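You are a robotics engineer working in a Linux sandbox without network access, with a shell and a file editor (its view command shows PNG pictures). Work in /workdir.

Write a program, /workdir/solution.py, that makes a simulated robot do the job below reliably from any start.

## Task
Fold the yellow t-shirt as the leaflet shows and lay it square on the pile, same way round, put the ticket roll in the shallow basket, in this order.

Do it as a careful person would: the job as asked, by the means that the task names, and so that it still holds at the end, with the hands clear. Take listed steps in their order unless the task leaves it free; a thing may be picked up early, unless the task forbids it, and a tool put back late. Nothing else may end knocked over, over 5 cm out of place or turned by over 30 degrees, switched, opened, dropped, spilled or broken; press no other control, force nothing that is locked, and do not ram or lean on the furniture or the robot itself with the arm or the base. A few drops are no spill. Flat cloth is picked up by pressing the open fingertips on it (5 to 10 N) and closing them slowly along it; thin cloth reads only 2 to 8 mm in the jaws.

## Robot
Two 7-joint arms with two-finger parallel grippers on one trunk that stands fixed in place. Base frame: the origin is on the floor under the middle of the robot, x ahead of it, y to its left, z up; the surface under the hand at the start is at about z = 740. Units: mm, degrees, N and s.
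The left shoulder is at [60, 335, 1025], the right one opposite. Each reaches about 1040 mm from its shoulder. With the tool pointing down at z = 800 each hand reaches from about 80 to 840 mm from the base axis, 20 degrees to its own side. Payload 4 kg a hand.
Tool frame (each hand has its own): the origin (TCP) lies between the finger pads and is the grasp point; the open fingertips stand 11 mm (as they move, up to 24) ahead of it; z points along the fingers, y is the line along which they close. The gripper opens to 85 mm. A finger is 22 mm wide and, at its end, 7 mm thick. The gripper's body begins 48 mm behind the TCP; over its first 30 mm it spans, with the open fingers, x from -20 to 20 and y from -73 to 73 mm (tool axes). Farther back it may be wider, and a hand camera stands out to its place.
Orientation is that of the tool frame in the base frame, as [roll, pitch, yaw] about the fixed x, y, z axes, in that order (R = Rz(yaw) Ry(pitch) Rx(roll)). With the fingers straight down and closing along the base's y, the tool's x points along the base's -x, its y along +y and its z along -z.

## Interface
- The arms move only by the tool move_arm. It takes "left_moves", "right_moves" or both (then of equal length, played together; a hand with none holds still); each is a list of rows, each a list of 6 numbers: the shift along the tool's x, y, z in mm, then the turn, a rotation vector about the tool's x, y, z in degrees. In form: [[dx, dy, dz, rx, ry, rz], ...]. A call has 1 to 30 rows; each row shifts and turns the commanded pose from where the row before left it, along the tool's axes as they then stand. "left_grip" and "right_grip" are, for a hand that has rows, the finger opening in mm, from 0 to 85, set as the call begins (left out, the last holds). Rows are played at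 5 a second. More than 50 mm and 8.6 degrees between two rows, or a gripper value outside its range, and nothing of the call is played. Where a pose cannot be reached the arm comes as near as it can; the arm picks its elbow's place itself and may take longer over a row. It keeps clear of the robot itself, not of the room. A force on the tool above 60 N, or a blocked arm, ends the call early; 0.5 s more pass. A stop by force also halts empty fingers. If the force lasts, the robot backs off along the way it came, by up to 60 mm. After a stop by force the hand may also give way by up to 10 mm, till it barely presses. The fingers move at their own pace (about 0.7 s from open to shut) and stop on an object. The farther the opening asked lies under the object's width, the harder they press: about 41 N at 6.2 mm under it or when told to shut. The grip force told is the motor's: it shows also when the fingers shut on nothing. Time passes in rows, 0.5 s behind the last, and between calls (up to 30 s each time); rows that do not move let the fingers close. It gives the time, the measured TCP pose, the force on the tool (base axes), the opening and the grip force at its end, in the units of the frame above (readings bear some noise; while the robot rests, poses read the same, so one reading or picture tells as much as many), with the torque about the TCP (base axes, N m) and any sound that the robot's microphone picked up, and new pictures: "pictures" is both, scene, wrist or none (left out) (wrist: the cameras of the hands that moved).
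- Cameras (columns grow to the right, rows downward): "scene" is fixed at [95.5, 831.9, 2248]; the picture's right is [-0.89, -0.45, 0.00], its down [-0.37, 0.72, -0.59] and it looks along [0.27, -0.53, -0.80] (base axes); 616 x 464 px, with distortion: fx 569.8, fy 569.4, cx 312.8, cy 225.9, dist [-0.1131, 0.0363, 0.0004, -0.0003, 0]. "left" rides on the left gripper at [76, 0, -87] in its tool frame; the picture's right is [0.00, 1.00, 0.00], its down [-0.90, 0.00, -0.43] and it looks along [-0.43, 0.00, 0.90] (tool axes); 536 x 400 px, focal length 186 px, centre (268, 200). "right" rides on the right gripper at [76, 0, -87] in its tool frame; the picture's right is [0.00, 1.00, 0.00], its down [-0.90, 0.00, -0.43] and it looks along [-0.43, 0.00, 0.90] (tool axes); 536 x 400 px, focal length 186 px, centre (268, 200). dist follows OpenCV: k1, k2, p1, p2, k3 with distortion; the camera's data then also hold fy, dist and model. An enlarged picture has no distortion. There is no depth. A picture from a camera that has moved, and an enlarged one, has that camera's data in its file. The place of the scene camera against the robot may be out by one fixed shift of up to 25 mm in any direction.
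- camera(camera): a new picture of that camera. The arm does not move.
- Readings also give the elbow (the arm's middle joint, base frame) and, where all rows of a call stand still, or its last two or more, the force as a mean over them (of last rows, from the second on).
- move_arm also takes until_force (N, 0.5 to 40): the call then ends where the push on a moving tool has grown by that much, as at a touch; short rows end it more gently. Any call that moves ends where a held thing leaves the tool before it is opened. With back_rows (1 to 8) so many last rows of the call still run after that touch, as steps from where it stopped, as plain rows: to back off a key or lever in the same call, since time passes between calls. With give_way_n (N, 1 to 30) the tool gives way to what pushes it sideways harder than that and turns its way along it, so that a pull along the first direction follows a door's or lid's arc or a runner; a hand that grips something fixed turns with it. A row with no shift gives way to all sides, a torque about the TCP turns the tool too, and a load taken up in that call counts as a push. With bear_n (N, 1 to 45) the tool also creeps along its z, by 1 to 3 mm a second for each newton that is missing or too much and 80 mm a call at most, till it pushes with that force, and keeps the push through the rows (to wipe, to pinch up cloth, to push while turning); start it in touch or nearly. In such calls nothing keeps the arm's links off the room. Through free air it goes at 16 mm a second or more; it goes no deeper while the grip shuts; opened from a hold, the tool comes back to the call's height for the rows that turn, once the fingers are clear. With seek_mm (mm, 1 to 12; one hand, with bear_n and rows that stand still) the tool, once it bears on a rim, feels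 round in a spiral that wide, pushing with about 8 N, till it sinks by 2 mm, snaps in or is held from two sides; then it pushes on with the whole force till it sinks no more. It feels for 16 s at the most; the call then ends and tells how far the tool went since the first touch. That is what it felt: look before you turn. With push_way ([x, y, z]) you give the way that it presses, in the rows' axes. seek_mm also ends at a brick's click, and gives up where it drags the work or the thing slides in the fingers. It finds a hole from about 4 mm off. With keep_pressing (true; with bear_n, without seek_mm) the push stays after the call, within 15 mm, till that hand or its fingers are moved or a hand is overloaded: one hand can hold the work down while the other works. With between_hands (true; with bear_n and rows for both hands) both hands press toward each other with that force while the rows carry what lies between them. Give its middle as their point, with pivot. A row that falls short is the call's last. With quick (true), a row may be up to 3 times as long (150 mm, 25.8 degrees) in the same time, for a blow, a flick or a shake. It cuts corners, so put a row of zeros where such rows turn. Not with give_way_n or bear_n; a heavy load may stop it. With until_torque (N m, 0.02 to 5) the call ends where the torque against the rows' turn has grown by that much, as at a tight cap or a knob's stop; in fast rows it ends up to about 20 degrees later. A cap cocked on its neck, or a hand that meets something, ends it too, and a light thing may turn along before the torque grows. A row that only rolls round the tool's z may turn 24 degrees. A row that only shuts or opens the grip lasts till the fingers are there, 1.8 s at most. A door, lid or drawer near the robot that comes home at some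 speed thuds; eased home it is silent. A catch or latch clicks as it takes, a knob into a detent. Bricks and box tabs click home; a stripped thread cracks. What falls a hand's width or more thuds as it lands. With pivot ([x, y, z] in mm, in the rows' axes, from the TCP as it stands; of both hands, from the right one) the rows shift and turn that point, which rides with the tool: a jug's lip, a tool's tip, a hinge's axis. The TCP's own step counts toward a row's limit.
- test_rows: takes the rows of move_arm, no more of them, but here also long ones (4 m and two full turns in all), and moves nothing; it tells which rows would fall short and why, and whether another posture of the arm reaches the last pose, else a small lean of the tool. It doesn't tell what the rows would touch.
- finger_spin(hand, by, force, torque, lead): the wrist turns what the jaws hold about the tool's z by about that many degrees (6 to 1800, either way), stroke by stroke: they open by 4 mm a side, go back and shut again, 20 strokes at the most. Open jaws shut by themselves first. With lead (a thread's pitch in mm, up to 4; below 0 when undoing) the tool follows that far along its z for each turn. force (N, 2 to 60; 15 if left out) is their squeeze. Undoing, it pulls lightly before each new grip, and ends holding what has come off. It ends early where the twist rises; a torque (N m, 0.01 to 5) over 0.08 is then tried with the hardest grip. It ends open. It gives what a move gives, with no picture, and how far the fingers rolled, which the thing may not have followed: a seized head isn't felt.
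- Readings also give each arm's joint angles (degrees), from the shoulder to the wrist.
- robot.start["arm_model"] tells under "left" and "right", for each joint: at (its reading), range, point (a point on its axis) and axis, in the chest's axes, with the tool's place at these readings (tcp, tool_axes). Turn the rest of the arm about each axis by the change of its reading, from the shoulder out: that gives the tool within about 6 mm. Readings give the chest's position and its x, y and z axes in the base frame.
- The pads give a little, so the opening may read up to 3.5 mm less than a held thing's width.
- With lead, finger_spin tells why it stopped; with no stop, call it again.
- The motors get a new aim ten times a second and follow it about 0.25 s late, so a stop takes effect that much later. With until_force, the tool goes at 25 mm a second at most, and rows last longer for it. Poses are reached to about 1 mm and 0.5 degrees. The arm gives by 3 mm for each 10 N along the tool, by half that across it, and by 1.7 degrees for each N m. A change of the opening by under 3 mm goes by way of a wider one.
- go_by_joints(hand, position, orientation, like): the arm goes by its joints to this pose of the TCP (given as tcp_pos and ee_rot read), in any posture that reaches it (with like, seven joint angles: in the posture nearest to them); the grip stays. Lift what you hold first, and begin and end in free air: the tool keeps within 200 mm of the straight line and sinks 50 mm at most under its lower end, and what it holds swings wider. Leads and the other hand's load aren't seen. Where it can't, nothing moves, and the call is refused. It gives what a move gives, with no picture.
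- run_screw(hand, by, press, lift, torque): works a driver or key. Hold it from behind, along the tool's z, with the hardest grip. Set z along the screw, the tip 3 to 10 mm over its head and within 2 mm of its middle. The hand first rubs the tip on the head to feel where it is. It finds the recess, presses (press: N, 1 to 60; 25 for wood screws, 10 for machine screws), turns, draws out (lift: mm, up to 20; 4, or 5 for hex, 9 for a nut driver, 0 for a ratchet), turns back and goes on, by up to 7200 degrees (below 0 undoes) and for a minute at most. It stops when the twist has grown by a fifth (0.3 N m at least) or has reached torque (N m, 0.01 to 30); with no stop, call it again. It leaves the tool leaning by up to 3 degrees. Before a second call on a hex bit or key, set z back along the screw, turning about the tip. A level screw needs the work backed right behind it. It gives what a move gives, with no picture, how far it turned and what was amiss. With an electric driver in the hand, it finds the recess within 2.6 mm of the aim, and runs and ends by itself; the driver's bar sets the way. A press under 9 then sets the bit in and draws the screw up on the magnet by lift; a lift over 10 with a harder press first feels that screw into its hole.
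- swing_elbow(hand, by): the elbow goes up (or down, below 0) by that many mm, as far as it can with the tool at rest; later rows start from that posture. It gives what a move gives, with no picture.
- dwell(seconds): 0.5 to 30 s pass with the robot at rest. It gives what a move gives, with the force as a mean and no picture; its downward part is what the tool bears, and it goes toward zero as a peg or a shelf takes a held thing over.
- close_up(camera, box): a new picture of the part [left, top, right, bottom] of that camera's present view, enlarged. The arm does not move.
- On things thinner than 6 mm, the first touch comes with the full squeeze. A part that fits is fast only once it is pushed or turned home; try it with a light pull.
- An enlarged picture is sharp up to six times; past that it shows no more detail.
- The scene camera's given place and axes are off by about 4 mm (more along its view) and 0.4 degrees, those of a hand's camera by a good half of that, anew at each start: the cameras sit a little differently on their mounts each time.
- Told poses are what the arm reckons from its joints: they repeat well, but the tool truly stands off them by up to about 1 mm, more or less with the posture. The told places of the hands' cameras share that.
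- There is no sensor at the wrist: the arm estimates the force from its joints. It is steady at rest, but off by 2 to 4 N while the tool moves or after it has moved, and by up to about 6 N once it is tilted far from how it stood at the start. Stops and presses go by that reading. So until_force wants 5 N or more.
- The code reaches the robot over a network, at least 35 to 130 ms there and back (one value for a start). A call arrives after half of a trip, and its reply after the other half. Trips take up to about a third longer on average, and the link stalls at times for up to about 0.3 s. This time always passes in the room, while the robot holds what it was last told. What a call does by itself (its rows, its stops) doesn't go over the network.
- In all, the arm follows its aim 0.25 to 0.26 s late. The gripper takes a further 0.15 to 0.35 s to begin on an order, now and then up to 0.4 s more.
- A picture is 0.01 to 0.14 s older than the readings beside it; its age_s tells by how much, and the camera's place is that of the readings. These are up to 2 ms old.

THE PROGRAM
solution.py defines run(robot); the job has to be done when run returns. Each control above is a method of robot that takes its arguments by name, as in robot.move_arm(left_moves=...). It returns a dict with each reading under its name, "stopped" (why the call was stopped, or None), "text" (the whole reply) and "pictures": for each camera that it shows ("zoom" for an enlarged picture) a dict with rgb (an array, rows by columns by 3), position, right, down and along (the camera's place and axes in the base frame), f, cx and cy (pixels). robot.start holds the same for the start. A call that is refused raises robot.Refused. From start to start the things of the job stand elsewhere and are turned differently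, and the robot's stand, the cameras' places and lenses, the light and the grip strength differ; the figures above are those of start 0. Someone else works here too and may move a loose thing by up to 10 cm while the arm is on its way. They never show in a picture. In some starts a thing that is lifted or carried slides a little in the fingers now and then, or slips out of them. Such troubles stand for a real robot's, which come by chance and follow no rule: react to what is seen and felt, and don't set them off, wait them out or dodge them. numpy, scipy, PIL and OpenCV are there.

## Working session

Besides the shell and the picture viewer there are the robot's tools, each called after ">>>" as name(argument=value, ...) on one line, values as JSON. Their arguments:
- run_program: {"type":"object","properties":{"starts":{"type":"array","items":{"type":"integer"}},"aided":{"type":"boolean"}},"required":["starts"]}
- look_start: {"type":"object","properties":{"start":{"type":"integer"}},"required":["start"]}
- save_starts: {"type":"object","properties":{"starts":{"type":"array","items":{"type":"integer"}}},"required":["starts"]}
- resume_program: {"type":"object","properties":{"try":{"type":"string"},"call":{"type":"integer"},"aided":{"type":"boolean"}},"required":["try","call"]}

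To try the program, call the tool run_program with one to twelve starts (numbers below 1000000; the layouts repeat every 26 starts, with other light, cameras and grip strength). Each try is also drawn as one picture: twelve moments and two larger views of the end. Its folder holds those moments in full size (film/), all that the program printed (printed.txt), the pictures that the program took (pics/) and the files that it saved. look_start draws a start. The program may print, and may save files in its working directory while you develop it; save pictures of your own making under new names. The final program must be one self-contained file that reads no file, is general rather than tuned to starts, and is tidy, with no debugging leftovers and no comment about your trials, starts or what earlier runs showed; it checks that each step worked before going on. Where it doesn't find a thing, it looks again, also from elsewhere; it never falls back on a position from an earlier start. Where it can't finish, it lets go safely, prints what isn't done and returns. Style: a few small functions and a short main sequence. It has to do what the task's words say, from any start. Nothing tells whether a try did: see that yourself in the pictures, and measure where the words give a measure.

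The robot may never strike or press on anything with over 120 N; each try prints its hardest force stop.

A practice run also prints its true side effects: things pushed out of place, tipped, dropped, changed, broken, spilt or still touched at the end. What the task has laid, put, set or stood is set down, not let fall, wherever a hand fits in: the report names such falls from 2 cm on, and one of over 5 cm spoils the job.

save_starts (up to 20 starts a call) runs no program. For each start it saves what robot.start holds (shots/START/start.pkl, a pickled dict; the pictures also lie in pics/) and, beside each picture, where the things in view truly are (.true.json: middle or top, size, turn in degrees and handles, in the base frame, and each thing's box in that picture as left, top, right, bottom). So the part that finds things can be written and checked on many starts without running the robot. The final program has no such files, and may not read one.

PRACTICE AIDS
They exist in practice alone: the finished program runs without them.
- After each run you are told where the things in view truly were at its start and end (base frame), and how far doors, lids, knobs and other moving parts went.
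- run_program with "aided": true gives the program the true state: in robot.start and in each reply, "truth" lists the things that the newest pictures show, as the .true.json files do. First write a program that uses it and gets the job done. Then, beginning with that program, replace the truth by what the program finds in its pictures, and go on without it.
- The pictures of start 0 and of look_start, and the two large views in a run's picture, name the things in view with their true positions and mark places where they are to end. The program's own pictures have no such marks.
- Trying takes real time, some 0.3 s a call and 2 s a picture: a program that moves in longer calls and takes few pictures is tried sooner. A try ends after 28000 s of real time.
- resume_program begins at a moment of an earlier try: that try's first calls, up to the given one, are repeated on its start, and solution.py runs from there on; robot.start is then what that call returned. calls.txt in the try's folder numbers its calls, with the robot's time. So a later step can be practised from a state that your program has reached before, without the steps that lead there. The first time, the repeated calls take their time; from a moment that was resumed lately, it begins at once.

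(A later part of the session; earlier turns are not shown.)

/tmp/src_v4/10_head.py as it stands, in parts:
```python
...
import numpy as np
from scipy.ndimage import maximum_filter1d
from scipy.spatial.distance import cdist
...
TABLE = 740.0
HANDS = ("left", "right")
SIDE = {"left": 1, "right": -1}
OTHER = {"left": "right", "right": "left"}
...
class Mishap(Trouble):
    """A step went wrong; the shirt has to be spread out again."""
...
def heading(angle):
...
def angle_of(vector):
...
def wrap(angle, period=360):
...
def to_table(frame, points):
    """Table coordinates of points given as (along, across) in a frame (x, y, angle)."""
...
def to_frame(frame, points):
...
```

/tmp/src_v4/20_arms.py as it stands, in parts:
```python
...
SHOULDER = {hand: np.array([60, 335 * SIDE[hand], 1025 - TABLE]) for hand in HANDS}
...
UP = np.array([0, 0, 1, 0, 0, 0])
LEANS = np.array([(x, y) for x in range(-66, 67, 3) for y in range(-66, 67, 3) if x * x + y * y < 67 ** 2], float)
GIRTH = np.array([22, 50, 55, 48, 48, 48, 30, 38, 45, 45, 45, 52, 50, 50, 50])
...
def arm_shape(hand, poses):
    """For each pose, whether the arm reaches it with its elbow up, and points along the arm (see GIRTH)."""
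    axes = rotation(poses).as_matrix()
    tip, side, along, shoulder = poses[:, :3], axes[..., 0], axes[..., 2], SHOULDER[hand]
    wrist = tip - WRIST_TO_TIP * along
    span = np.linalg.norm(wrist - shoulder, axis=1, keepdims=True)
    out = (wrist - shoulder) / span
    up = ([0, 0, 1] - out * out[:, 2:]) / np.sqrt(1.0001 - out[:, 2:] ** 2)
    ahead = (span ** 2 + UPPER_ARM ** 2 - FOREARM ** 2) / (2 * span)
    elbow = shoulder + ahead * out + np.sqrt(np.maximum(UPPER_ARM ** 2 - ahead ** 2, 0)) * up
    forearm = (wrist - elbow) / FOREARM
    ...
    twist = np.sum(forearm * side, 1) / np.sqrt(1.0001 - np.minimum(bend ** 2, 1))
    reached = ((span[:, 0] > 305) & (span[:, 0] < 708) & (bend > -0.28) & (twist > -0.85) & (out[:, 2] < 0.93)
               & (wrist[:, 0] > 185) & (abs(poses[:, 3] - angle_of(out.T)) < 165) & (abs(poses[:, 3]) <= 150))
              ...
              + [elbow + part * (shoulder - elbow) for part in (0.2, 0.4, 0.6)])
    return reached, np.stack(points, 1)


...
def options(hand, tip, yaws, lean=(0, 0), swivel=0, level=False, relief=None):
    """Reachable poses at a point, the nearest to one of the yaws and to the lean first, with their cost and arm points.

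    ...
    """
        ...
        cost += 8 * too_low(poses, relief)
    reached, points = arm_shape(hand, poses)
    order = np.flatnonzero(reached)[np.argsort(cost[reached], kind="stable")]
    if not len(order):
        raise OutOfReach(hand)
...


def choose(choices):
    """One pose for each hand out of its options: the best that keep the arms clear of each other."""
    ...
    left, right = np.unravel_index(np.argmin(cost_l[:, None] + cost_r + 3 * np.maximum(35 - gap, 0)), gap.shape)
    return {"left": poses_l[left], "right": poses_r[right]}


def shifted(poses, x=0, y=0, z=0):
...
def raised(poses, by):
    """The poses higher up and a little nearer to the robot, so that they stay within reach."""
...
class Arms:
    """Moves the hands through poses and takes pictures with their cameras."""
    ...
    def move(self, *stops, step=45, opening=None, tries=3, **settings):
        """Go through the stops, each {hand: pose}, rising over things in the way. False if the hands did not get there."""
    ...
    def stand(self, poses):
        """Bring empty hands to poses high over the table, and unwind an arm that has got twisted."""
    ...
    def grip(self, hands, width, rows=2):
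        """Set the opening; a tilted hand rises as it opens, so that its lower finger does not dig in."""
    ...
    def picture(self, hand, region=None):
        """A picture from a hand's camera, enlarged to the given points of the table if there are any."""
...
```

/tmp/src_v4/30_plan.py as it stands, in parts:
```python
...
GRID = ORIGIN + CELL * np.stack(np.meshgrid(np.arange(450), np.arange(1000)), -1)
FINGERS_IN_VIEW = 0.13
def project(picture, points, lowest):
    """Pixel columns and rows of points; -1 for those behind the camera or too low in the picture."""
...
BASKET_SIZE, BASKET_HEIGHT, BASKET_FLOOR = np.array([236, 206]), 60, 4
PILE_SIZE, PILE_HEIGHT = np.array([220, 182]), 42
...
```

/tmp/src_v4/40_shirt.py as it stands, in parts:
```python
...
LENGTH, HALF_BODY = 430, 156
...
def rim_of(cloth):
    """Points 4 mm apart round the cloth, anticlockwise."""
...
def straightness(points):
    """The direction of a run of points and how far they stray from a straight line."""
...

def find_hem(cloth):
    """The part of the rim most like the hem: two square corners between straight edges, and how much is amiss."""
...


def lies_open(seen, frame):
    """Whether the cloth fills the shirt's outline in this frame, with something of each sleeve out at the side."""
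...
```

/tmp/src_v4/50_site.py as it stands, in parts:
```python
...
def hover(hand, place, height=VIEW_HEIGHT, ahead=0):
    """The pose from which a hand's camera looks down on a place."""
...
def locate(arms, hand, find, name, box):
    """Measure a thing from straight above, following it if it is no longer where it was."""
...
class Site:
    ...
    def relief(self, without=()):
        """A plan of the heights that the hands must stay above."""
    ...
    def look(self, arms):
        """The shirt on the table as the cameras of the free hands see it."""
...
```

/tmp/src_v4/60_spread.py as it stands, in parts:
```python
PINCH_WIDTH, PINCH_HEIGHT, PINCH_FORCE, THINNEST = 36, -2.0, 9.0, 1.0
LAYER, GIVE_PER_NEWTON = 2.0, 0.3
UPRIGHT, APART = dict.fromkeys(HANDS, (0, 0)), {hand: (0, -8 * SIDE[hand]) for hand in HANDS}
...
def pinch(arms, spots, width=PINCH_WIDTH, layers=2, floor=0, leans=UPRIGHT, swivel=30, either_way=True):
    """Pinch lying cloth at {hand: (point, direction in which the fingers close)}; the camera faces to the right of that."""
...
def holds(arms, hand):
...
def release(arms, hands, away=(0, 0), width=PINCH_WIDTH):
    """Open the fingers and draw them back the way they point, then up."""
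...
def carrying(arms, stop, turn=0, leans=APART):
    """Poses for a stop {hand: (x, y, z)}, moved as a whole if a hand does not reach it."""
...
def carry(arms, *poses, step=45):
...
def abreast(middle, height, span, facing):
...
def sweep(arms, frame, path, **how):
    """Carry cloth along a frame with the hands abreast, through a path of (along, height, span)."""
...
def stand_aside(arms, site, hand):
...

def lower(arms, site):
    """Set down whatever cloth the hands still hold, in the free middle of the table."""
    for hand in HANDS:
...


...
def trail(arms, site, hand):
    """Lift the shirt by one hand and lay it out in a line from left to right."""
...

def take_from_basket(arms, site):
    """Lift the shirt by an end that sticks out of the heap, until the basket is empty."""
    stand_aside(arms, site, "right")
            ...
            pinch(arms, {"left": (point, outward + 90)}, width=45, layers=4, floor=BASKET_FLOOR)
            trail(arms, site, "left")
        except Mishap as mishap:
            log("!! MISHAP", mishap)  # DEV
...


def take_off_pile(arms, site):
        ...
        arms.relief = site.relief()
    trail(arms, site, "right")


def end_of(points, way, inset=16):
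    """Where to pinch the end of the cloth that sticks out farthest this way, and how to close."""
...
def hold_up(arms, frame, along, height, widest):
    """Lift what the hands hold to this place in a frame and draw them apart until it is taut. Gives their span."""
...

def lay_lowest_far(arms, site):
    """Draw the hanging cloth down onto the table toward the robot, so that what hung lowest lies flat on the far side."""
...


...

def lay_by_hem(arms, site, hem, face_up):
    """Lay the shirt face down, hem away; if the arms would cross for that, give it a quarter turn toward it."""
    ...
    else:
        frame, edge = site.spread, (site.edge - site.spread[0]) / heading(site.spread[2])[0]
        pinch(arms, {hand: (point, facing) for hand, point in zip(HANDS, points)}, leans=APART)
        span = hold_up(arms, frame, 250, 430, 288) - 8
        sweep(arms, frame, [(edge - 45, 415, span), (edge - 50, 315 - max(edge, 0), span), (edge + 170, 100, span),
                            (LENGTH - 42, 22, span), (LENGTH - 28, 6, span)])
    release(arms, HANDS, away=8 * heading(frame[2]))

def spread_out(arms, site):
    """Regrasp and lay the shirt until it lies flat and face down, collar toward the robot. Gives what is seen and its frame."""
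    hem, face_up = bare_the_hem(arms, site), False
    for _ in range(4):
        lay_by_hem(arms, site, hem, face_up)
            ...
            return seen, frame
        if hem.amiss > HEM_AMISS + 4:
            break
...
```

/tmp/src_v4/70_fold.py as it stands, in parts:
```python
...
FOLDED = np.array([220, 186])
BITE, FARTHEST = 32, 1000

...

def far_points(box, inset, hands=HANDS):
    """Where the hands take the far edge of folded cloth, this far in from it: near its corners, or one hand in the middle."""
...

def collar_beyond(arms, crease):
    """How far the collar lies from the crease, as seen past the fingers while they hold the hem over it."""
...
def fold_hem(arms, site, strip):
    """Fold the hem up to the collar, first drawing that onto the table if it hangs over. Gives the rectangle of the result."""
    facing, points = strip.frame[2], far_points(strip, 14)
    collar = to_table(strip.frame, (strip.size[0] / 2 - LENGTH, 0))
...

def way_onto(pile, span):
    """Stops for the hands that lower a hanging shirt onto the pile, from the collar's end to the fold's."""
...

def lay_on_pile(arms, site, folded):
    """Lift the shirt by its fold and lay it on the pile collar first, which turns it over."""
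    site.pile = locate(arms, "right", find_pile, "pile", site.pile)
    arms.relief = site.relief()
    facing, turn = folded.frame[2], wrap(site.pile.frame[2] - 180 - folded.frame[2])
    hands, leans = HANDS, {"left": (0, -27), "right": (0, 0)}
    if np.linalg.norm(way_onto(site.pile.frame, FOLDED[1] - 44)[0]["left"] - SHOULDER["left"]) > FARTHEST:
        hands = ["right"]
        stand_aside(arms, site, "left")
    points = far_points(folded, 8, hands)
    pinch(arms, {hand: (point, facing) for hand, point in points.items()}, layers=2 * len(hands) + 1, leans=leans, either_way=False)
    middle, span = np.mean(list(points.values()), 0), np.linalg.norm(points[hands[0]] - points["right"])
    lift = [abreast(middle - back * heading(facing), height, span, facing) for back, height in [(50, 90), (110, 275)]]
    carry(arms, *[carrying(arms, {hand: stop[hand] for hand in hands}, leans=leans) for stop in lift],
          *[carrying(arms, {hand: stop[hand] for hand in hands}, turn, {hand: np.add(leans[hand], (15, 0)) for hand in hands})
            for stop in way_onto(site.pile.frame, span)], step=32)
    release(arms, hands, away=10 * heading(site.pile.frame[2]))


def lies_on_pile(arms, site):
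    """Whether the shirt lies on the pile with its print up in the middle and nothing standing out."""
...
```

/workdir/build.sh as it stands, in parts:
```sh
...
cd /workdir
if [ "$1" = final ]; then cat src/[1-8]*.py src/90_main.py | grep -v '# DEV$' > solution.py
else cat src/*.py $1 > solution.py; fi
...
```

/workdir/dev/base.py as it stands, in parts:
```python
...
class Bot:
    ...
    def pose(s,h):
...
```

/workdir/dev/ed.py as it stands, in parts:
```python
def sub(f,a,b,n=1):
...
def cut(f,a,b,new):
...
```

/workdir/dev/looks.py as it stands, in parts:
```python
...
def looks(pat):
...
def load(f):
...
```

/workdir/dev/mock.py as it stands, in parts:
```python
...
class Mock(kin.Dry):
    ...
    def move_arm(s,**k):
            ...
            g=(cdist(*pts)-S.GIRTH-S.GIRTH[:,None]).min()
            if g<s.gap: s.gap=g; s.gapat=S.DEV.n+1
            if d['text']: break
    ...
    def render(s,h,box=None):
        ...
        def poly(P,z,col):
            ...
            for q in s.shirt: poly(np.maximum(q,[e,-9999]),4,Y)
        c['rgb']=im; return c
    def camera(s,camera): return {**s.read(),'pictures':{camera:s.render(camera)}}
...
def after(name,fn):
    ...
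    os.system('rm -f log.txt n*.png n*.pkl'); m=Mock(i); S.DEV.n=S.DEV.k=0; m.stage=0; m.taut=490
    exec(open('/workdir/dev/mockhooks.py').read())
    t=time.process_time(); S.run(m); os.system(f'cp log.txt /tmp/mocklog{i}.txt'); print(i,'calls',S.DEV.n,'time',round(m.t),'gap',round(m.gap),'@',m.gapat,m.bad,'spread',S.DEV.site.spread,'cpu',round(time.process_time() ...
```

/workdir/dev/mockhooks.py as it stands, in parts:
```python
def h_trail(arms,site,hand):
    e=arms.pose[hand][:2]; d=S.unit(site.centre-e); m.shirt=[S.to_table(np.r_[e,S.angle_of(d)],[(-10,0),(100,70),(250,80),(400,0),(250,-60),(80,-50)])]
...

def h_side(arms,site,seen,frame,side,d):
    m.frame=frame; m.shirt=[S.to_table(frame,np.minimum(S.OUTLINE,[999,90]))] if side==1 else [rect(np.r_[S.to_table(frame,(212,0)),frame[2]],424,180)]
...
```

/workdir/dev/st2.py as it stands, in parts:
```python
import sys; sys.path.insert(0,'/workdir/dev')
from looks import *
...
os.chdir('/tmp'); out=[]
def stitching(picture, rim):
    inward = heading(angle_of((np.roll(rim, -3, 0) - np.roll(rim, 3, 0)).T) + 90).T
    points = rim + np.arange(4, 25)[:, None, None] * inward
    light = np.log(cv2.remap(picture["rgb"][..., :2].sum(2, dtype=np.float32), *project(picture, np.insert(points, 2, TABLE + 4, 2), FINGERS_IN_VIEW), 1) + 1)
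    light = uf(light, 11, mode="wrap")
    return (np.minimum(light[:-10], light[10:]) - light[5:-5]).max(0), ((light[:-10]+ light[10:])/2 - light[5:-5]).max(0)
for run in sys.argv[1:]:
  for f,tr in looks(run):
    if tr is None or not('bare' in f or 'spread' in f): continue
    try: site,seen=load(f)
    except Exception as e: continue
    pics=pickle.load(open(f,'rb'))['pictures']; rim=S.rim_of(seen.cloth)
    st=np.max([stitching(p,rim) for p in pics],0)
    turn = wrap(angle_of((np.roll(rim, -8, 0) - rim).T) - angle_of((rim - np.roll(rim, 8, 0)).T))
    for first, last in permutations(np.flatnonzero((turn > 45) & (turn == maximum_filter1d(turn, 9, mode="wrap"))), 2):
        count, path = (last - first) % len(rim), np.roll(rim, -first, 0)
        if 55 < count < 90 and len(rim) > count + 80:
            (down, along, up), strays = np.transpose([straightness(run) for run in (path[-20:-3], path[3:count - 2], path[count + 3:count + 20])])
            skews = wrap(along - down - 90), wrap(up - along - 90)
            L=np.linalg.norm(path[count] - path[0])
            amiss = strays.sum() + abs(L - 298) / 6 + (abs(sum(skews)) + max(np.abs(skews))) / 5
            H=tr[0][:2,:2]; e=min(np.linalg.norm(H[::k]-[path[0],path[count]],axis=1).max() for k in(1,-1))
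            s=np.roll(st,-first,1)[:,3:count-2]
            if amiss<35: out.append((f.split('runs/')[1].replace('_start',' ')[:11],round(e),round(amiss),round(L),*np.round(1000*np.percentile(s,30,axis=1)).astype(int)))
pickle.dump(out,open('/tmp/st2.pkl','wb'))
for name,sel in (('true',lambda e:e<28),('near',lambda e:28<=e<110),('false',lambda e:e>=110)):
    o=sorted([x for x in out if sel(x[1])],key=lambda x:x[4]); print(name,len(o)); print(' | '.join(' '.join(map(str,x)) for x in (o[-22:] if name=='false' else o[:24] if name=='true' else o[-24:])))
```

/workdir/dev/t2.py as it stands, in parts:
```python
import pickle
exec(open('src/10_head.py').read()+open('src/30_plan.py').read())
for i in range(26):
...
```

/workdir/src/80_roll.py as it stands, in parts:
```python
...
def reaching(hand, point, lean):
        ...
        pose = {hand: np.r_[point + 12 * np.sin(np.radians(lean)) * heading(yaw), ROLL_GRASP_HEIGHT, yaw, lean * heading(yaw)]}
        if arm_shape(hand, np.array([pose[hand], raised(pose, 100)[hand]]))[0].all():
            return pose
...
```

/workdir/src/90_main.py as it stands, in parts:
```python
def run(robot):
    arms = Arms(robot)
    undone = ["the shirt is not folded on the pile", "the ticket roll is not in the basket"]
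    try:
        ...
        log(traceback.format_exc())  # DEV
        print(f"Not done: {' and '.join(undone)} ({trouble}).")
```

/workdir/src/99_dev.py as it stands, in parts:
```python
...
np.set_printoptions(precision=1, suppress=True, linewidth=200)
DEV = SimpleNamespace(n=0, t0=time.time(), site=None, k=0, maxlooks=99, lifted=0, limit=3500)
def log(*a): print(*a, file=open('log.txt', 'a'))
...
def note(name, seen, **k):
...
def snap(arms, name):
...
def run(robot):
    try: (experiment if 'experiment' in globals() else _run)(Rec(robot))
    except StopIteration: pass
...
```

```bash
cd /workdir && python3 - <<'E'
import sys; sys.path.insert(0,'dev')
from ed import *
# ---- hem detection
cut('40_shirt.py','def find_hem(','def lies_open','''def stitching(picture, rim):
    """How clearly a thin dark line runs just inside each point of the rim, from 0 to 1."""
    inward = heading(angle_of((np.roll(rim, -3, 0) - np.roll(rim, 3, 0)).T) + 90).T
    points = np.insert(rim + np.arange(4, 25)[:, None, None] * inward, 2, TABLE + 4, axis=2)
    light = cv2.remap(picture["rgb"][..., :2].sum(2, dtype=np.float32), *project(picture, points, FINGERS_IN_VIEW), cv2.INTER_LINEAR)
    light = uniform_filter1d(np.log(light + 1), 11, mode="wrap")
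    return np.clip((np.minimum(light[:-10], light[10:]) - light[5:-5]).max(0) / 0.07, 0, 1)


def find_hem(cloth, pictures):
    """The part of the rim most like the hem, a straight stitched edge between square corners, and how much is amiss."""
    rim = rim_of(cloth)
    stitched = np.max([stitching(picture, rim) for picture in pictures], 0)
    turn = wrap(angle_of((np.roll(rim, -8, 0) - rim).T) - angle_of((rim - np.roll(rim, 8, 0)).T))
    hems = [SimpleNamespace(amiss=np.inf)]
    for first, last in permutations(np.flatnonzero((turn > 45) & (turn == maximum_filter1d(turn, 9, mode="wrap"))), 2):
        count, path = (last - first) % len(rim), np.roll(rim, -first, 0)
        if 60 < count < 90 and len(rim) > count + 80:
            (down, along, up), strays = np.transpose([straightness(run) for run in (path[-26:-3], path[3:count - 2], path[count + 3:count + 26])])
            skews = wrap(along - down - 90), wrap(up - along - 90)
            amiss = (strays.sum() + max(abs(np.linalg.norm(path[count] - path[0]) - 300) - 12, 0) / 3
                     + (abs(sum(skews)) + max(np.abs(skews))) / 6 + 10 * (1 - np.percentile(np.roll(stitched, -first)[:count], 35)))
            facing = wrap(along - 90 + (skews[1] - skews[0]) / 4)
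            frame = np.r_[(path[0] + path[count]) / 2 - LENGTH * heading(facing), facing]
            hems.append(SimpleNamespace(amiss=amiss, frame=frame, corners={1: path[count], -1: path[0]}))
    return min(hems, key=lambda hem: hem.amiss)


''')
sub('10_head.py','import maximum_filter1d','import maximum_filter1d, uniform_filter1d')
sub('50_site.py','find_hem(cloth)','find_hem(cloth, pictures)')
# ---- spreading
cut('60_spread.py','def lower(','def take_from_basket','''def hoist(arms, site, hand, turn=0, leans=APART):
    """Lift the shirt by one hand and let it hang over the left side of the free place."""
    start = arms.pose[hand]
    tips = [np.r_[start[:2], max(height, start[2])] for height in (250, 520)]
    carry(arms, *[carrying(arms, {hand: tip}) for tip in tips],
          *[carrying(arms, {hand: np.r_[HANGING_X, site.centre[1] + 130, height]}, turn, leans) for height in (510, 470)])


def lower(arms, site):
    """Set down whatever cloth the hands still hold, in the free place."""
    for hand in HANDS:
        if holds(arms, hand) and (arms.pose[hand][2] > 70 or arms.pose[hand][0] < site.edge + 60):
            release(arms, [OTHER[hand]])
            stand_aside(arms, site, OTHER[hand])
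            with suppress(Mishap):
                hoist(arms, site, hand)
                carry(arms, carrying(arms, {hand: np.r_[site.centre + [50, -100], 20]}))
    if low := [hand for hand in HANDS if arms.pose[hand][2] <= 70]:
        release(arms, low)


# ---------------------------------------------------------------- spreading the shirt out

HEM_AMISS = 18


def hand_over(arms, site):
    """Pass the hanging shirt to the right hand, which shuts just under the left one and trails it to the right."""
    hoist(arms, site, "left", wrap(90 - arms.pose["left"][3], 180), {"left": (20, -25)})
    taking = choose({"right": options("right", arms.pose["left"][:3] + [4, 12, -32], [-90], (0, 60))})
    arms.move(shifted(taking, y=-120), taking, opening=85)
    arms.grip(["right"], 0)
    if not holds(arms, "right"):
        raise Mishap("the right hand did not get hold of the shirt")
    release(arms, ["left"])
    carry(arms, carrying(arms, {"right": np.r_[site.centre + [50, -290], 250]}))


''')
sub('60_spread.py','''            trail(arms, site, "left")
        except Mishap as mishap:''','''            arms.move(shifted({"left": arms.pose["left"]}, z=BASKET_HEIGHT + 20))
            arms.relief = site.relief()
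            return hand_over(arms, site)
        except Mishap as mishap:''')
sub('60_spread.py','until the basket is empty.','unless the basket is empty.')
sub('60_spread.py','''    trail(arms, site, "right")
''','''    lower(arms, site)
''')
sub('60_spread.py','LAYER, GIVE_PER_NEWTON = 2.0, 0.3','LAYER, GIVE_PER_NEWTON, HANGING_X = 2.0, 0.3, 490')
cut('60_spread.py','def lay_lowest_far(','def lay_by_hem','''def draw_over_edge(arms, site, widest, ending):
    """Let the taut cloth hang in front of the table and draw it up over the edge, which smooths it.

    The hands end through stops of (along, height, greatest span) in the frame where the shirt is spread.
    """
    edge = (site.edge - site.spread[0]) / heading(site.spread[2])[0]
    span = 0.96 * hold_up(arms, site.spread, edge + 160, 430, widest)
    path = [(edge - 50, 415, span), (edge - 55, 235, span)] + [(along, height, min(most, span)) for along, height, most in ending]
    sweep(arms, site.spread, path)


def bare_the_hem(arms, site):
    """Take the shirt by its two far ends, then each hand in turn by the end that hung lowest, until the hem shows."""
    seen = site.look(arms)
    longest = max(range(0, 180, 5), key=lambda way: np.ptp(seen.free @ heading(way)))
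    ways = {"left": longest, "right": longest + 180}
    for changing in HANDS * 4:
        note("bare", seen, hem=seen.hem)  # DEV
        holding = [hand for hand in HANDS if holds(arms, hand)]
        if seen.hem.amiss < HEM_AMISS:
            if holding:
                release(arms, holding)
            return seen
        pinch(arms, {hand: end_of(seen.free, ways[hand]) for hand in HANDS if hand not in holding})
        draw_over_edge(arms, site, 510, [(230, 150, 510), (LENGTH - 30, 150, 350), (LENGTH - 50, 14, 310)])
        release(arms, [changing])
        seen, ways = site.look(arms), {changing: site.spread[2] + 180}
    raise Mishap("the hem did not show")


''')
sub('60_spread.py','''        frame, edge = site.spread, (site.edge - site.spread[0]) / heading(site.spread[2])[0]
''','''        frame = site.spread
''')
cut('60_spread.py','        span = hold_up(arms, frame, 250, 430, 288)','    release(arms, HANDS, away=8','''        draw_over_edge(arms, site, 290, [(215, 105, 290), (LENGTH - 42, 22, 290), (LENGTH - 28, 6, 290)])
''')
sub('60_spread.py','''    hem, face_up = bare_the_hem(arms, site), False
''','''    seen = bare_the_hem(arms, site)
    hem, face_up = seen.hem, seen.face_up or abs(seen.hem.frame[2]) > 112
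''')
sub('60_spread.py','seen, ways = site.look(arms), {changing: site.spread[2] + 180}','seen, ways = site.look(arms), dict.fromkeys(HANDS, site.spread[2] + 180)')
# ---- reach
sub('20_arms.py','range(-66, 67, 3) for y in range(-66, 67, 3) if x * x + y * y < 67 ** 2]','range(-81, 82, 3) for y in range(-81, 82, 3) if x * x + y * y < 82 ** 2]')
sub('20_arms.py','''whether the arm reaches it with its elbow up, and points''','''how the arm strains to reach it with its elbow up (inf if it cannot), and points''')
sub('20_arms.py','(span[:, 0] < 708)','(span[:, 0] < 729)')
sub('20_arms.py','    return reached, np.stack(points, 1)','''    strain = 2 * np.maximum(span[:, 0] - 705, 0) + 2 * np.maximum(np.hypot(*poses[:, 4:].T) - 66, 0)
    return np.where(reached, strain, np.inf), np.stack(points, 1)''')
sub('20_arms.py','''    reached, points = arm_shape(hand, poses)
    order = np.flatnonzero(reached)[np.argsort(cost[reached], kind="stable")]
''','''    strain, points = arm_shape(hand, poses)
    cost += strain
    order = np.argsort(cost, kind="stable")[:np.isfinite(cost).sum()]
''')
sub('20_arms.py','''    return {"left": poses_l[left]''','''    if gap[left, right] < -8:
        raise Mishap("the arms would meet")
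    return {"left": poses_l[left]''')
sub('80_roll.py','if arm_shape(hand, np.array([pose[hand], raised(pose, 100)[hand]]))[0].all():','if arm_shape(hand, np.array([pose[hand], raised(pose, 100)[hand]]))[0].max() < 6:')
sub('70_fold.py','BITE, FARTHEST = 32, 1000','BITE = 32')
sub('70_fold.py','far_points(strip, 14)','far_points(strip, 22)')
cut('70_fold.py','def far_points','def collar_beyond','''def far_points(box, inset):
    """Where the hands take the far edge of folded cloth: near its corners, this far in from it."""
    along, across = to_frame(box.frame, GRID[box.cloth]).T
    end = across[along > box.size[0] / 2 - 35]
    return {hand: to_table(box.frame, (along[abs(across - y) < 4].max() - inset, y))
            for hand, y in zip(HANDS, [end.max() - 22, end.min() + 22])}


''')
cut('70_fold.py','def way_onto','def lies_on_pile','''def lay_on_pile(arms, site, folded):
    """Lift the shirt by its fold and lay it on the pile collar first, which turns it over."""
    site.pile = locate(arms, "right", find_pile, "pile", site.pile)
    arms.relief = site.relief()
    pile, facing, points = site.pile.frame, folded.frame[2], far_points(folded, 8)
    far = np.linalg.norm(pile[:2] - SHOULDER["left"][:2]) > 1030
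    leans = {"left": (0, -45 if far else -27), "right": (0, 0)}
    pinch(arms, {hand: (point, facing) for hand, point in points.items()}, layers=5, leans=leans, either_way=False)
    middle, span = np.mean(list(points.values()), 0), np.linalg.norm(points["left"] - points["right"])
    lift = [abreast(middle - back * heading(facing), height, span, facing) for back, height in [(50, 90), (110, 275)]]
    descent = [abreast(to_table(pile, (FOLDED[0] / 2 - back, 0)), PILE_HEIGHT + height, span, pile[2] - 180)
               for back, height in [(205, 235), (178, 158), (87, 55), (22, 14)]]
    turn, tipped = wrap(pile[2] - 180 - facing), {hand: np.add(lean, (15, 0)) for hand, lean in leans.items()}
    carry(arms, *[carrying(arms, stop, leans=leans) for stop in lift], *[carrying(arms, stop, turn, tipped) for stop in descent], step=32)
    release(arms, HANDS, away=10 * heading(pile[2]))


''')
sub('90_main.py','''    arms = Arms(robot)
''','''    arms, site = Arms(robot), None
''')
sub('90_main.py','''({trouble}).")
''','''({trouble}).")
        with suppress(Trouble, robot.Refused):
            if site:
                lower(arms, site)
            arms.stand({hand: hover(hand, (470, 335 * SIDE[hand]))[hand] for hand in HANDS})
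''')
E
./build.sh; cat > dev/hems2.py <<'E'
import sys; sys.path.insert(0,'/workdir/dev')
from looks import *
import os; os.chdir('/tmp'); out=[]
for run in sys.argv[1:]:
  for f,tr in looks(run):
    if tr is None or not('bare' in f or 'spread' in f): continue
    try: site,seen=load(f)
    except S.Trouble: continue
    h=seen.hem
    if h.amiss<26:
        H=tr[0][:2,:2]; e=min(np.linalg.norm(H[::k]-list(h.corners.values()),axis=1).max() for k in(1,-1)); out.append((h.amiss,e,f.split('runs/')[1].replace('_start',' ')[:11]))
out.sort(); print(' | '.join(f'{a:.0f}:{e:.0f}'+(' '+f)*int(e>28 or a>15) for a,e,f in out))
E
python3 dev/hems2.py 010 011 019 020
```

```text
4:16 | 4:17 | 4:12 | 5:11 | 5:7 | 5:15 | 5:6 | 6:8 | 6:8 | 6:5 | 6:8 | 7:15 | 9:11 | 9:11 | 9:14 | 11:10 | 12:13 | 13:40 011 6/n066_ | 13:11 | 13:6 | 13:13 | 14:8 | 15:9 | 16:303 011 5/n080_ | 16:69 011 6/n103_ | 17:10 019 18/n054 | 17:15 019 0/n064_ | 17:16 020 5/n054_ | 17:24 011 0/n063_ | 18:16 010 5/n045_ | 18:15 019 18/n068 | 18:53 011 19/n066 | 19:304 011 5/n067_ | 19:297 020 9/n078_ | 19:31 010 1/n105_ | 19:60 020 21/n050 | 19:293 011 6/n092_ | 20:281 011 5/n091_ | 20:302 011 5/n102_ | 21:34 011 1/n052_ | 21:30 019 5/n135_ | 22:283 019 15/n031 | 22:340 011 0/n096_ | 22:282 011 5/n044_ | 22:41 019 12/n135 | 23:37 010 6/n078_ | 23:340 011 0/n076_ | 23:340 011 0/n080_ | 23:340 011 0/n092_ | 23:47 010 6/n066_ | 23:307 020 9/n064_ | 23:333 020 5/n065_ | 23:342 011 0/n088_ | 24:342 011 0/n084_ | 24:291 019 12/n097 | 24:43 019 12/n138 | 24:344 011 0/n100_ | 24:53 011 6/n152_ | 24:58 011 6/n126_ | 25:121 011 8/n073_ | 26:66 020 21/n061
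```

```bash
cd /workdir && python3 - <<'E'
import sys; sys.path.insert(0,'dev')
from ed import *
sub('40_shirt.py','+ 10 * (1 - np.perc','+ 12 * (1 - np.perc')
sub('60_spread.py','HEM_AMISS = 18','HEM_AMISS = 20')
sub('60_spread.py','HEM_AMISS + 4','HEM_AMISS + 2')
cut('/workdir/dev/mockhooks.py','def h_trail','def h_side','''def h_trail(arms,site):
    e=arms.pose['right'][:2]; m.shirt=[S.to_table(np.r_[e,90],[(-10,0),(100,70),(200,80),(320,0),(200,-60),(80,-50)])]
def h_lay(arms,site,widest,ending):
    m.stage+=1; m.taut=420; f=site.spread
    if m.stage==1: m.shirt=[S.to_table(f,[(440,160),(440,-160),(330,-140),(215,80),(330,140)])]
    elif m.stage==2: m.shirt=[S.to_table(f,[(440,160),(440,-160),(330,-150),(190,-150),(190,150),(330,150)])]
    else: m.frame=site.spread+[-5,3,1]; m.shirt=[S.to_table(m.frame,S.OUTLINE)]
after('hand_over',h_trail); after('draw_over_edge',h_lay)

''')
sub('/workdir/dev/mock.py',"if g<s.gap:","if g<s.gap and s.shirt is not None:")
E
./build.sh; ./mockall.sh; ./lg /tmp/mocklog0.txt 19 62 130 | grep -v press; grep -h -A4 'lay_on_pile>carry' /tmp/mocklog12.txt | sed 's/  */ /g' | cut -c1-150
```

```text
0 calls 148 time 248 gap 36 @ 117 [] spread [ 208.  -144.9   -4. ] cpu 20
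1 calls 188 time 305 gap 1 @ 114 [] spread [292.    4.8   4. ] cpu 25
5 calls 150 time 253 gap 31 @ 89 [] spread [ 338.  -243.1    0. ] cpu 19
6 calls 192 time 310 gap 9 @ 116 [] spread [388. -15.   8.] cpu 25
8 calls 186 time 301 gap 9 @ 122 [] spread [280.  -87.7   4. ] cpu 24
9 calls 192 time 315 gap 33 @ 126 [] spread [ 280.  -191.8  -12. ] cpu 22
12 calls 197 time 326 gap 9 @ 130 [] spread [ 394. -190.    0.] cpu 27
15 calls 193 time 314 gap 35 @ 163 [] spread [188.  229.7  -4. ] cpu 26
17 calls 195 time 316 gap 4 @ 128 [] spread [268. -85.   0.] cpu 25
18 calls 191 time 314 gap 35 @ 158 [] spread [ 274.  -190.2    0. ] cpu 26
19 calls 191 time 303 gap 22 @ 115 [] spread [286.  18.  16.] cpu 23
21 calls 190 time 310 gap 20 @ 116 [] spread [232.   24.8   0. ] cpu 20
20 [4|25.3] pinch>grip l[464 229 765][87 0 0]  w4 
21 [4|26.4] take_from_basket l[464 229 845][87 0 0]  w4 
22 [4|30.7] hoist>carry l[482 -20 1230][90 21 -24]  w4 
23 [4|35] g>hand_over r[494 -38 1190][-90 0 60]  w85.0 
24 [4|36.1] hand_over>grip r[494 -38 1190][-90 0 60]  w4 
25 [4|37.2] release>grip l[482 -20 1236][90 21 -24]  w36.0 
26 [4|38.5] hand_over>release l[457 -8 1332][90 21 -24]  w36.0 
27 [4|41.4] hand_over>carry r[467 -453 1014][-90 0 9]  w4 
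28 [4|44.7] look>stand l[466 12 1149][0 -3 -3]  w85.0 
## n029_bare area 26312.0 {'hem': ((52.515),([98.2,-419.1,23. ]))}
33 [5|51.5] pinch>grip l[468 -148 760][81 0 0]  w4 
34 [5|53] hold_up>carry l[464 -120 894][81 0 -9]  w4 r[464 -423 894][-90 0 9]  w4 
35 [5|55.3] sweep>carry l[462 -11 1194][77 0 -9]  w4 r[441 -313 1194][-94 0 9]  w4 
36 [5|60] draw_over_edge>hold_up l[469 87 1194][77 0 -9]  w4 r[434 -410 1194][-94 0 9]  w4 force 
## span 490.5541018182203
37 [6|65.5] sweep>carry l[598 -13 778][77 0 -9]  w4 r[576 -330 778][-94 0 9]  w4 
38 [6|66.6] release>grip l[598 -13 778][77 0 -9]  w36.0 
39 [6|67.9] bare_the_hem>release l[584 -8 878][77 0 -9]  w36.0 
40 [6|70.8] look>stand l[466 12 1149][0 -3 -3]  w85.0 
## n041_bare area 49520.0 {'hem': ((21.134),([213.6,-137. ,-5. ]))}
45 [7|76.6] pinch>grip l[445 -86 760][-24 0 0]  w4 
46 [7|77.9] hold_up>carry l[434 -76 894][-24 0 -9]  w4 r[563 -318 894][-94 0 9]  w4 
47 [7|80.2] sweep>carry l[461 -25 1194][-57 0 -9]  w4 r[442 -299 1194][-127 0 9]  w4 
48 [7|83.9] draw_over_edge>hold_up l[466 48 1194][-57 0 -9]  w4 r[437 -372 1194][-127 0 9]  w4 force 
## span 412.9396606940061
49 [8|89.2] sweep>carry l[598 -13 778][-57 0 -9]  w4 r[576 -330 778][-127 0 9]  w4 
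50 [8|90.3] release>grip r[576 -330 779][-127 0 9]  w36.0 
51 [8|91.6] bare_the_hem>release r[562 -334 879][-127 0 9]  w36.0 
52 [9|95.9] look>stand r[467 -330 1149][0 -6 0]  w85.0 
## n053_bare area 76684.0 {'hem': ((12.806),([826.5,-188.3,175.8]))}
54 [9|97] release>grip l[598 -13 779][-57 0 -9]  w36.0 
55 [9|98.3] bare_the_hem>release l[584 -8 879][-57 0 -9]  w36.0 
59 [9|106.7] pinch>grip l[424 -21 761][85 -1 -9]  w4 r[403 -295 761][85 1 9]  w4 
60 [9|108] hold_up>carry l[432 -25 894][85 0 -9]  w4 r[411 -293 894][85 0 9]  w4 
61 [10|110.1] sweep>carry l[461 -28 1194][86 0 -9]  w4 r[442 -296 1194][86 0 9]  w4 
62 [10|111.4] draw_over_edge>hold_up l[462 -13 1194][86 0 -9]  w4 r[441 -310 1194][86 0 9]  w4 
## span 290.0
165 [26|266.9] g>lay_on_pile>carry l[ 578 -555 925][-80 40 -68] F[0 0 0] w4 r[ 608 -709 943][-80 15 0] F[0 0 0] w4 GUARD 10
166 [26|269.0] lay_on_pile>carry l[ 458 -597 814][-80 30 -66] F[0 0 0] w4 r[ 485 -751 819][-80 15 0] F[0 0 0] w4 
167 [26|270.1] lay_on_pile>release>grip l[ 458 -597 818][-80 30 -66] F[0 0 0] w36.0 r[ 485 -751 823][-80 15 0] F[0 0 0] w36.0 
168 [26|271.4] g>lay_on_pile>release l[ 422 -573 896][-80 30 -66] F[0 0 0] w36.0 r[ 453 -753 922][-80 15 0] F[0 0 0] w36.0 
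169 [26|275.1] fold_and_stack>lies_on_pile>stand l[ 435 -20 1114][0 0 0] F[0 0 0] w85.0 r[ 505 -680 1054][0 0 0] F[0 0 0] w85.0 
!! unwind left [ 29.5 30.7 -27.5 55.9 -166.3 -96. 127.8]
```

```bash
cd /workdir && python3 - <<'E'
import sys; sys.path.insert(0,'dev')
from ed import *
sub('/workdir/dev/mock.py',"        c['rgb']=im; return c","""            if s.stage in (2,3): poly(S.to_table(S.DEV.site.spread,[(201,-150),(201,150),(206,150),(206,-150)]),4,(120,95,20))
        c['rgb']=im; return c""")
sub('60_spread.py','''        raise Mishap("the right hand did not get hold of the shirt")
''','''        snap(arms, "over"); raise StopIteration  # DEV
        raise Mishap("the right hand did not get hold of the shirt")
''')
sub('99_dev.py',"    try: (experiment","    if robot.start['clock'] > 0 and 'experiment' not in globals(): return print(time.ctime())\n    log('## began', time.ctime())\n    try: (experiment")
sub('99_dev.py','limit=3500','limit=3300')
E
./build.sh; OMP_NUM_THREADS=1 python3 dev/mock.py 15; cp -r src /tmp/src_v5
```

```text
15 calls 245 time 397 gap 35 @ 215 [] spread [188.  229.7  -4. ] cpu 32
```

>>> run_program(starts=[0,12,15,5,9,21], aided=true)

```text
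start 0: the program ran to its end; ended at 321 s after 131 calls; force stops 0; side effects: prize tee is still touched; picture: runs/021_start0/film.png
truly, at the start (base frame, mm): yellow t-shirt middle [469.0, 145.0, 782.0], its own corners (two of the hem, then the upper outer ends) [[444.0, 116.0, 746.0], [467.0, 170.0, 745.0], [464.0, 233.0, 745.0], [504.0, 85.0, 745.0]], the middle of its top edge [469.0, 191.0, 796.0], 18% lying open; ticket roll middle [785.0, -459.0, 755.0], turned 9.0 degrees; folded yellow t-shirt middle [451.0, -505.0, 771.0], turned -74.0 degrees; shallow basket middle [460.0, 148.0, 770.0], turned -102.0 degrees; folded yellow t-shirt middle [460.0, -493.0, 750.0], turned -76.0 degrees; raffle lollipop carton middle [780.0, 225.0, 890.0], turned -92.0 degrees; mint chew carton middle [780.0, -747.0, 890.0], turned -93.0 degrees
truly, at the end (base frame, mm): yellow t-shirt middle [447.0, -163.0, 1006.0], its own corners (two of the hem, then the upper outer ends) [[477.0, -58.0, 779.0], [413.0, -290.0, 850.0], [434.0, -262.0, 1172.0], [446.0, -54.0, 1020.0]], the middle of its top edge [394.0, -123.0, 1115.0], 17% lying open; ticket roll middle [785.0, -459.0, 755.0], turned 9.0 degrees; shirt basket top [460.0, 148.0, 744.0], turned -102.0 degrees

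start 12: the program ran to its end; ended at 330 s after 149 calls; force stops 0; side effects: prize tee is still touched; picture: runs/021_start12/film.png
truly, at the start (base frame, mm): yellow t-shirt middle [635.0, 157.0, 782.0], its own corners (two of the hem, then the upper outer ends) [[640.0, 118.0, 746.0], [615.0, 172.0, 745.0], [567.0, 212.0, 745.0], [704.0, 141.0, 745.0]], the middle of its top edge [602.0, 188.0, 796.0], 18% lying open; ticket roll middle [779.0, -462.0, 755.0], turned 144.0 degrees; shallow basket middle [627.0, 152.0, 770.0], turned -55.0 degrees
truly, at the end (base frame, mm): yellow t-shirt middle [756.0, -214.0, 755.0], its own corners (two of the hem, then the upper outer ends) [[582.0, -225.0, 747.0], [791.0, -339.0, 742.0], [781.0, -268.0, 741.0], [817.0, -75.0, 741.0]], the middle of its top edge [791.0, -105.0, 767.0], 35% lying open; ticket roll middle [779.0, -462.0, 755.0], turned 144.0 degrees; shirt basket top [625.0, 151.0, 744.0], turned -56.0 degrees; leaflet middle [949.0, -220.0, 873.0], turned -90.0 degrees; raffle sign middle [989.0, -557.0, 803.0], turned -90.0 degrees; folded yellow t-shirt middle [580.0, -628.0, 750.0], turned -75.0 degrees; folded yellow t-shirt middle [570.0, -639.0, 771.0], turned -73.0 degrees; shallow basket middle [625.0, 151.0, 770.0], turned -56.0 degrees; mint chew carton middle [880.0, -747.0, 790.0], turned -89.0 degrees; mint chew carton middle [880.0, -747.0, 890.0], turned -93.0 degrees

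start 15: the program ran to its end; ended at 275 s after 117 calls; force stops 0; side effects: prize tee is still touched; picture: runs/021_start15/film.png
truly, at the start (base frame, mm): yellow t-shirt middle [407.0, 732.0, 782.0], its own corners (two of the hem, then the upper outer ends) [[380.0, 704.0, 746.0], [407.0, 756.0, 745.0], [408.0, 819.0, 745.0], [439.0, 669.0, 745.0]], the middle of its top edge [411.0, 777.0, 796.0], 18% lying open; ticket roll middle [719.0, -46.0, 755.0], turned 128.0 degrees; mint chew carton middle [730.0, -197.0, 890.0], turned -93.0 degrees; shallow basket middle [399.0, 735.0, 770.0], turned -106.0 degrees; mint chew carton middle [730.0, -197.0, 790.0], turned -89.0 degrees; leaflet middle [738.0, 383.0, 873.0], turned -95.0 degrees; raffle lollipop carton middle [730.0, 775.0, 890.0], turned -92.0 degrees
truly, at the end (base frame, mm): yellow t-shirt middle [425.0, 244.0, 1080.0], its own corners (two of the hem, then the upper outer ends) [[412.0, 389.0, 866.0], [430.0, 97.0, 887.0], [384.0, 8.0, 1169.0], [402.0, 497.0, 1180.0]], the middle of its top edge [391.0, 241.0, 1108.0], 16% lying open; ticket roll middle [719.0, -46.0, 755.0], turned 128.0 degrees; shirt basket top [399.0, 735.0, 744.0], turned -106.0 degrees; folded yellow t-shirt middle [392.0, -100.0, 771.0], turned -82.0 degrees

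start 5: the program ran to its end; ended at 338 s after 151 calls; force stops 0; side effects: prize tee is still touched; picture: runs/021_start5/film.png
truly, at the start (base frame, mm): yellow t-shirt middle [531.0, 88.0, 782.0], its own corners (two of the hem, then the upper outer ends) [[498.0, 68.0, 746.0], [537.0, 112.0, 745.0], [554.0, 172.0, 745.0], [545.0, 19.0, 745.0]], the middle of its top edge [546.0, 131.0, 796.0], 18% lying open; ticket roll middle [743.0, -547.0, 755.0], turned 85.0 degrees; shallow basket middle [523.0, 93.0, 770.0], turned -121.0 degrees; raffle lollipop carton middle [830.0, 175.0, 890.0], turned -92.0 degrees; raffle lollipop carton middle [830.0, 175.0, 790.0], turned -88.0 degrees; raffle lollipop carton middle [950.0, 175.0, 890.0], turned -92.0 degrees
truly, at the end (base frame, mm): yellow t-shirt middle [686.0, -268.0, 748.0], its own corners (two of the hem, then the upper outer ends) [[706.0, -72.0, 770.0], [562.0, -75.0, 742.0], [522.0, -405.0, 741.0], [659.0, -319.0, 747.0]], the middle of its top edge [724.0, -422.0, 755.0], 55% lying open; ticket roll middle [743.0, -547.0, 755.0], turned 85.0 degrees; shirt basket top [523.0, 93.0, 744.0], turned -121.0 degrees; folded yellow t-shirt middle [548.0, -548.0, 750.0], turned -63.0 degrees; folded yellow t-shirt middle [542.0, -553.0, 771.0], turned -60.0 degrees; leaflet middle [905.0, -173.0, 873.0], turned -91.0 degrees; shallow basket middle [523.0, 93.0, 770.0], turned -121.0 degrees; raffle lollipop carton middle [830.0, 175.0, 890.0], turned -92.0 degrees; raffle sign middle [939.0, -607.0, 803.0], turned -90.0 degrees; raffle lollipop carton middle [830.0, 175.0, 790.0], turned -88.0 degrees; raffle lollipop carton middle [950.0, 175.0, 890.0], turned -92.0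 degrees; raffle lollipop carton middle [950.0, 175.0, 790.0], turned -88.0 degrees; mint chew carton middle [830.0, -797.0, 790.0], turned -89.0 degrees; mint chew carton middle [830.0, -797.0, 890.0], turned -93.0 degrees

start 9: the program ran to its end; ended at 355 s after 157 calls; force stops 0; side effects: prize tee is still touched; picture: runs/021_start9/film.png
truly, at the start (base frame, mm): yellow t-shirt middle [469.0, 105.0, 782.0], its own corners (two of the hem, then the upper outer ends) [[446.0, 74.0, 746.0], [464.0, 130.0, 745.0], [454.0, 192.0, 745.0], [510.0, 49.0, 745.0]], the middle of its top edge [464.0, 151.0, 796.0], 17% lying open; ticket roll middle [563.0, -680.0, 755.0], turned -155.0 degrees; shallow basket middle [459.0, 107.0, 770.0], turned -97.0 degrees; folded yellow t-shirt middle [458.0, -502.0, 771.0], turned -102.0 degrees; folded yellow t-shirt middle [468.0, -504.0, 750.0], turned -104.0 degrees; raffle lollipop carton middle [780.0, 225.0, 890.0], turned -92.0 degrees; leaflet middle [845.0, -208.0, 873.0], turned -100.0 degrees
truly, at the end (base frame, mm): yellow t-shirt middle [581.0, -260.0, 749.0], its own corners (two of the hem, then the upper outer ends) [[449.0, -408.0, 773.0], [610.0, -432.0, 755.0], [678.0, -102.0, 761.0], [353.0, -189.0, 742.0]], the middle of its top edge [594.0, -91.0, 742.0], 66% lying open; ticket roll middle [563.0, -680.0, 755.0], turned -155.0 degrees; shirt basket top [459.0, 107.0, 744.0], turned -97.0 degrees; leaflet middle [845.0, -208.0, 873.0], turned -100.0 degrees; shallow basket middle [459.0, 107.0, 770.0], turned -97.0 degrees; folded yellow t-shirt middle [468.0, -504.0, 750.0], turned -104.0 degrees; folded yellow t-shirt middle [458.0, -502.0, 771.0], turned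 -102.0 degrees; raffle lollipop carton middle [780.0, 225.0, 790.0], turned -88.0 degrees; raffle lollipop carton middle [780.0, 225.0, 890.0], turned -92.0 degrees; raffle lollipop carton middle [900.0, 225.0, 790.0], turned -88.0 degrees; raffle lollipop carton middle [900.0, 225.0, 890.0], turned -92.0 degrees

start 21: the program ran to its end; ended at 326 s after 141 calls; force stops 0; side effects: prize tee is still touched; picture: runs/021_start21/film.png
truly, at the start (base frame, mm): yellow t-shirt middle [463.0, 470.0, 782.0], its own corners (two of the hem, then the upper outer ends) [[463.0, 431.0, 746.0], [445.0, 487.0, 745.0], [402.0, 533.0, 745.0], [529.0, 446.0, 745.0]], the middle of its top edge [434.0, 504.0, 796.0], 18% lying open; ticket roll middle [634.0, -263.0, 755.0], turned 66.0 degrees; shallow basket middle [454.0, 466.0, 770.0], turned -62.0 degrees; raffle lollipop carton middle [780.0, 525.0, 890.0], turned -92.0 degrees; raffle lollipop carton middle [780.0, 525.0, 790.0], turned -88.0 degrees; raffle lollipop carton middle [900.0, 525.0, 890.0], turned -92.0 degrees; leaflet middle [768.0, 114.0, 873.0], turned -88.0 degrees
truly, at the end (base frame, mm): yellow t-shirt middle [559.0, 37.0, 747.0], its own corners (two of the hem, then the upper outer ends) [[597.0, -144.0, 753.0], [494.0, -199.0, 748.0], [318.0, 83.0, 749.0], [606.0, 161.0, 751.0]], the middle of its top edge [539.0, 218.0, 742.0], 70% lying open; ticket roll middle [634.0, -263.0, 755.0], turned 66.0 degrees; shirt basket top [454.0, 466.0, 744.0], turned -62.0 degrees; leaflet middle [768.0, 114.0, 873.0], turned -88.0 degrees; folded yellow t-shirt middle [452.0, -297.0, 750.0], turned -86.0 degrees; folded yellow t-shirt middle [441.0, -305.0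, 771.0], turned -84.0 degrees; raffle sign middle [889.0, -257.0, 803.0], turned -90.0 degrees; shallow basket middle [454.0, 466.0, 770.0], turned -62.0 degrees; mint chew carton middle [780.0, -447.0, 790.0], turned -89.0 degrees; mint chew carton middle [780.0, -447.0, 890.0], turned -93.0 degrees; raffle lollipop carton middle [780.0, 525.0, 790.0], turned -88.0 degrees; raffle lollipop carton middle [780.0, 525.0, 890.0], turned -92.0 degrees; mint chew carton middle [900.0, -447.0, 790.0], turned -89.0 degrees; mint chew carton middle [900.0, -447.0, 890.0], turned -93.0 degrees; raffle lollipop carton middle [900.0, 525.0, 790.0], turned -88.0 degrees
```

>>> resume_program(try="020_start0", call=1, aided=true)

```text
start 0: the program ran to its end; ended at 6 s after 0 calls; force stops 0; side effects: none; picture: runs/022_start0/film.png
truly, at the start (base frame, mm): yellow t-shirt middle [469.0, 145.0, 782.0], its own corners (two of the hem, then the upper outer ends) [[444.0, 116.0, 746.0], [467.0, 170.0, 745.0], [464.0, 233.0, 745.0], [504.0, 85.0, 745.0]], the middle of its top edge [469.0, 191.0, 796.0], 18% lying open; ticket roll middle [785.0, -459.0, 755.0], turned 9.0 degrees; folded yellow t-shirt middle [451.0, -505.0, 771.0], turned -74.0 degrees; shallow basket middle [460.0, 148.0, 770.0], turned -102.0 degrees; folded yellow t-shirt middle [460.0, -493.0, 750.0], turned -76.0 degrees; raffle lollipop carton middle [780.0, 225.0, 890.0], turned -92.0 degrees; mint chew carton middle [780.0, -747.0, 890.0], turned -93.0 degrees
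truly, at the end (base frame, mm): yellow t-shirt middle [469.0, 145.0, 782.0], its own corners (two of the hem, then the upper outer ends) [[444.0, 116.0, 746.0], [467.0, 170.0, 745.0], [464.0, 233.0, 745.0], [504.0, 85.0, 745.0]], the middle of its top edge [469.0, 191.0, 796.0], 18% lying open; ticket roll middle [785.0, -459.0, 755.0], turned 9.0 degrees; shirt basket top [460.0, 148.0, 744.0], turned -102.0 degrees; folded yellow t-shirt middle [451.0, -505.0, 771.0], turned -74.0 degrees; folded yellow t-shirt middle [460.0, -493.0, 750.0], turned -76.0 degrees; shallow basket middle [460.0, 148.0, 770.0], turned -102.0 degrees
Wed Dec 23 23:37:48 2026
```

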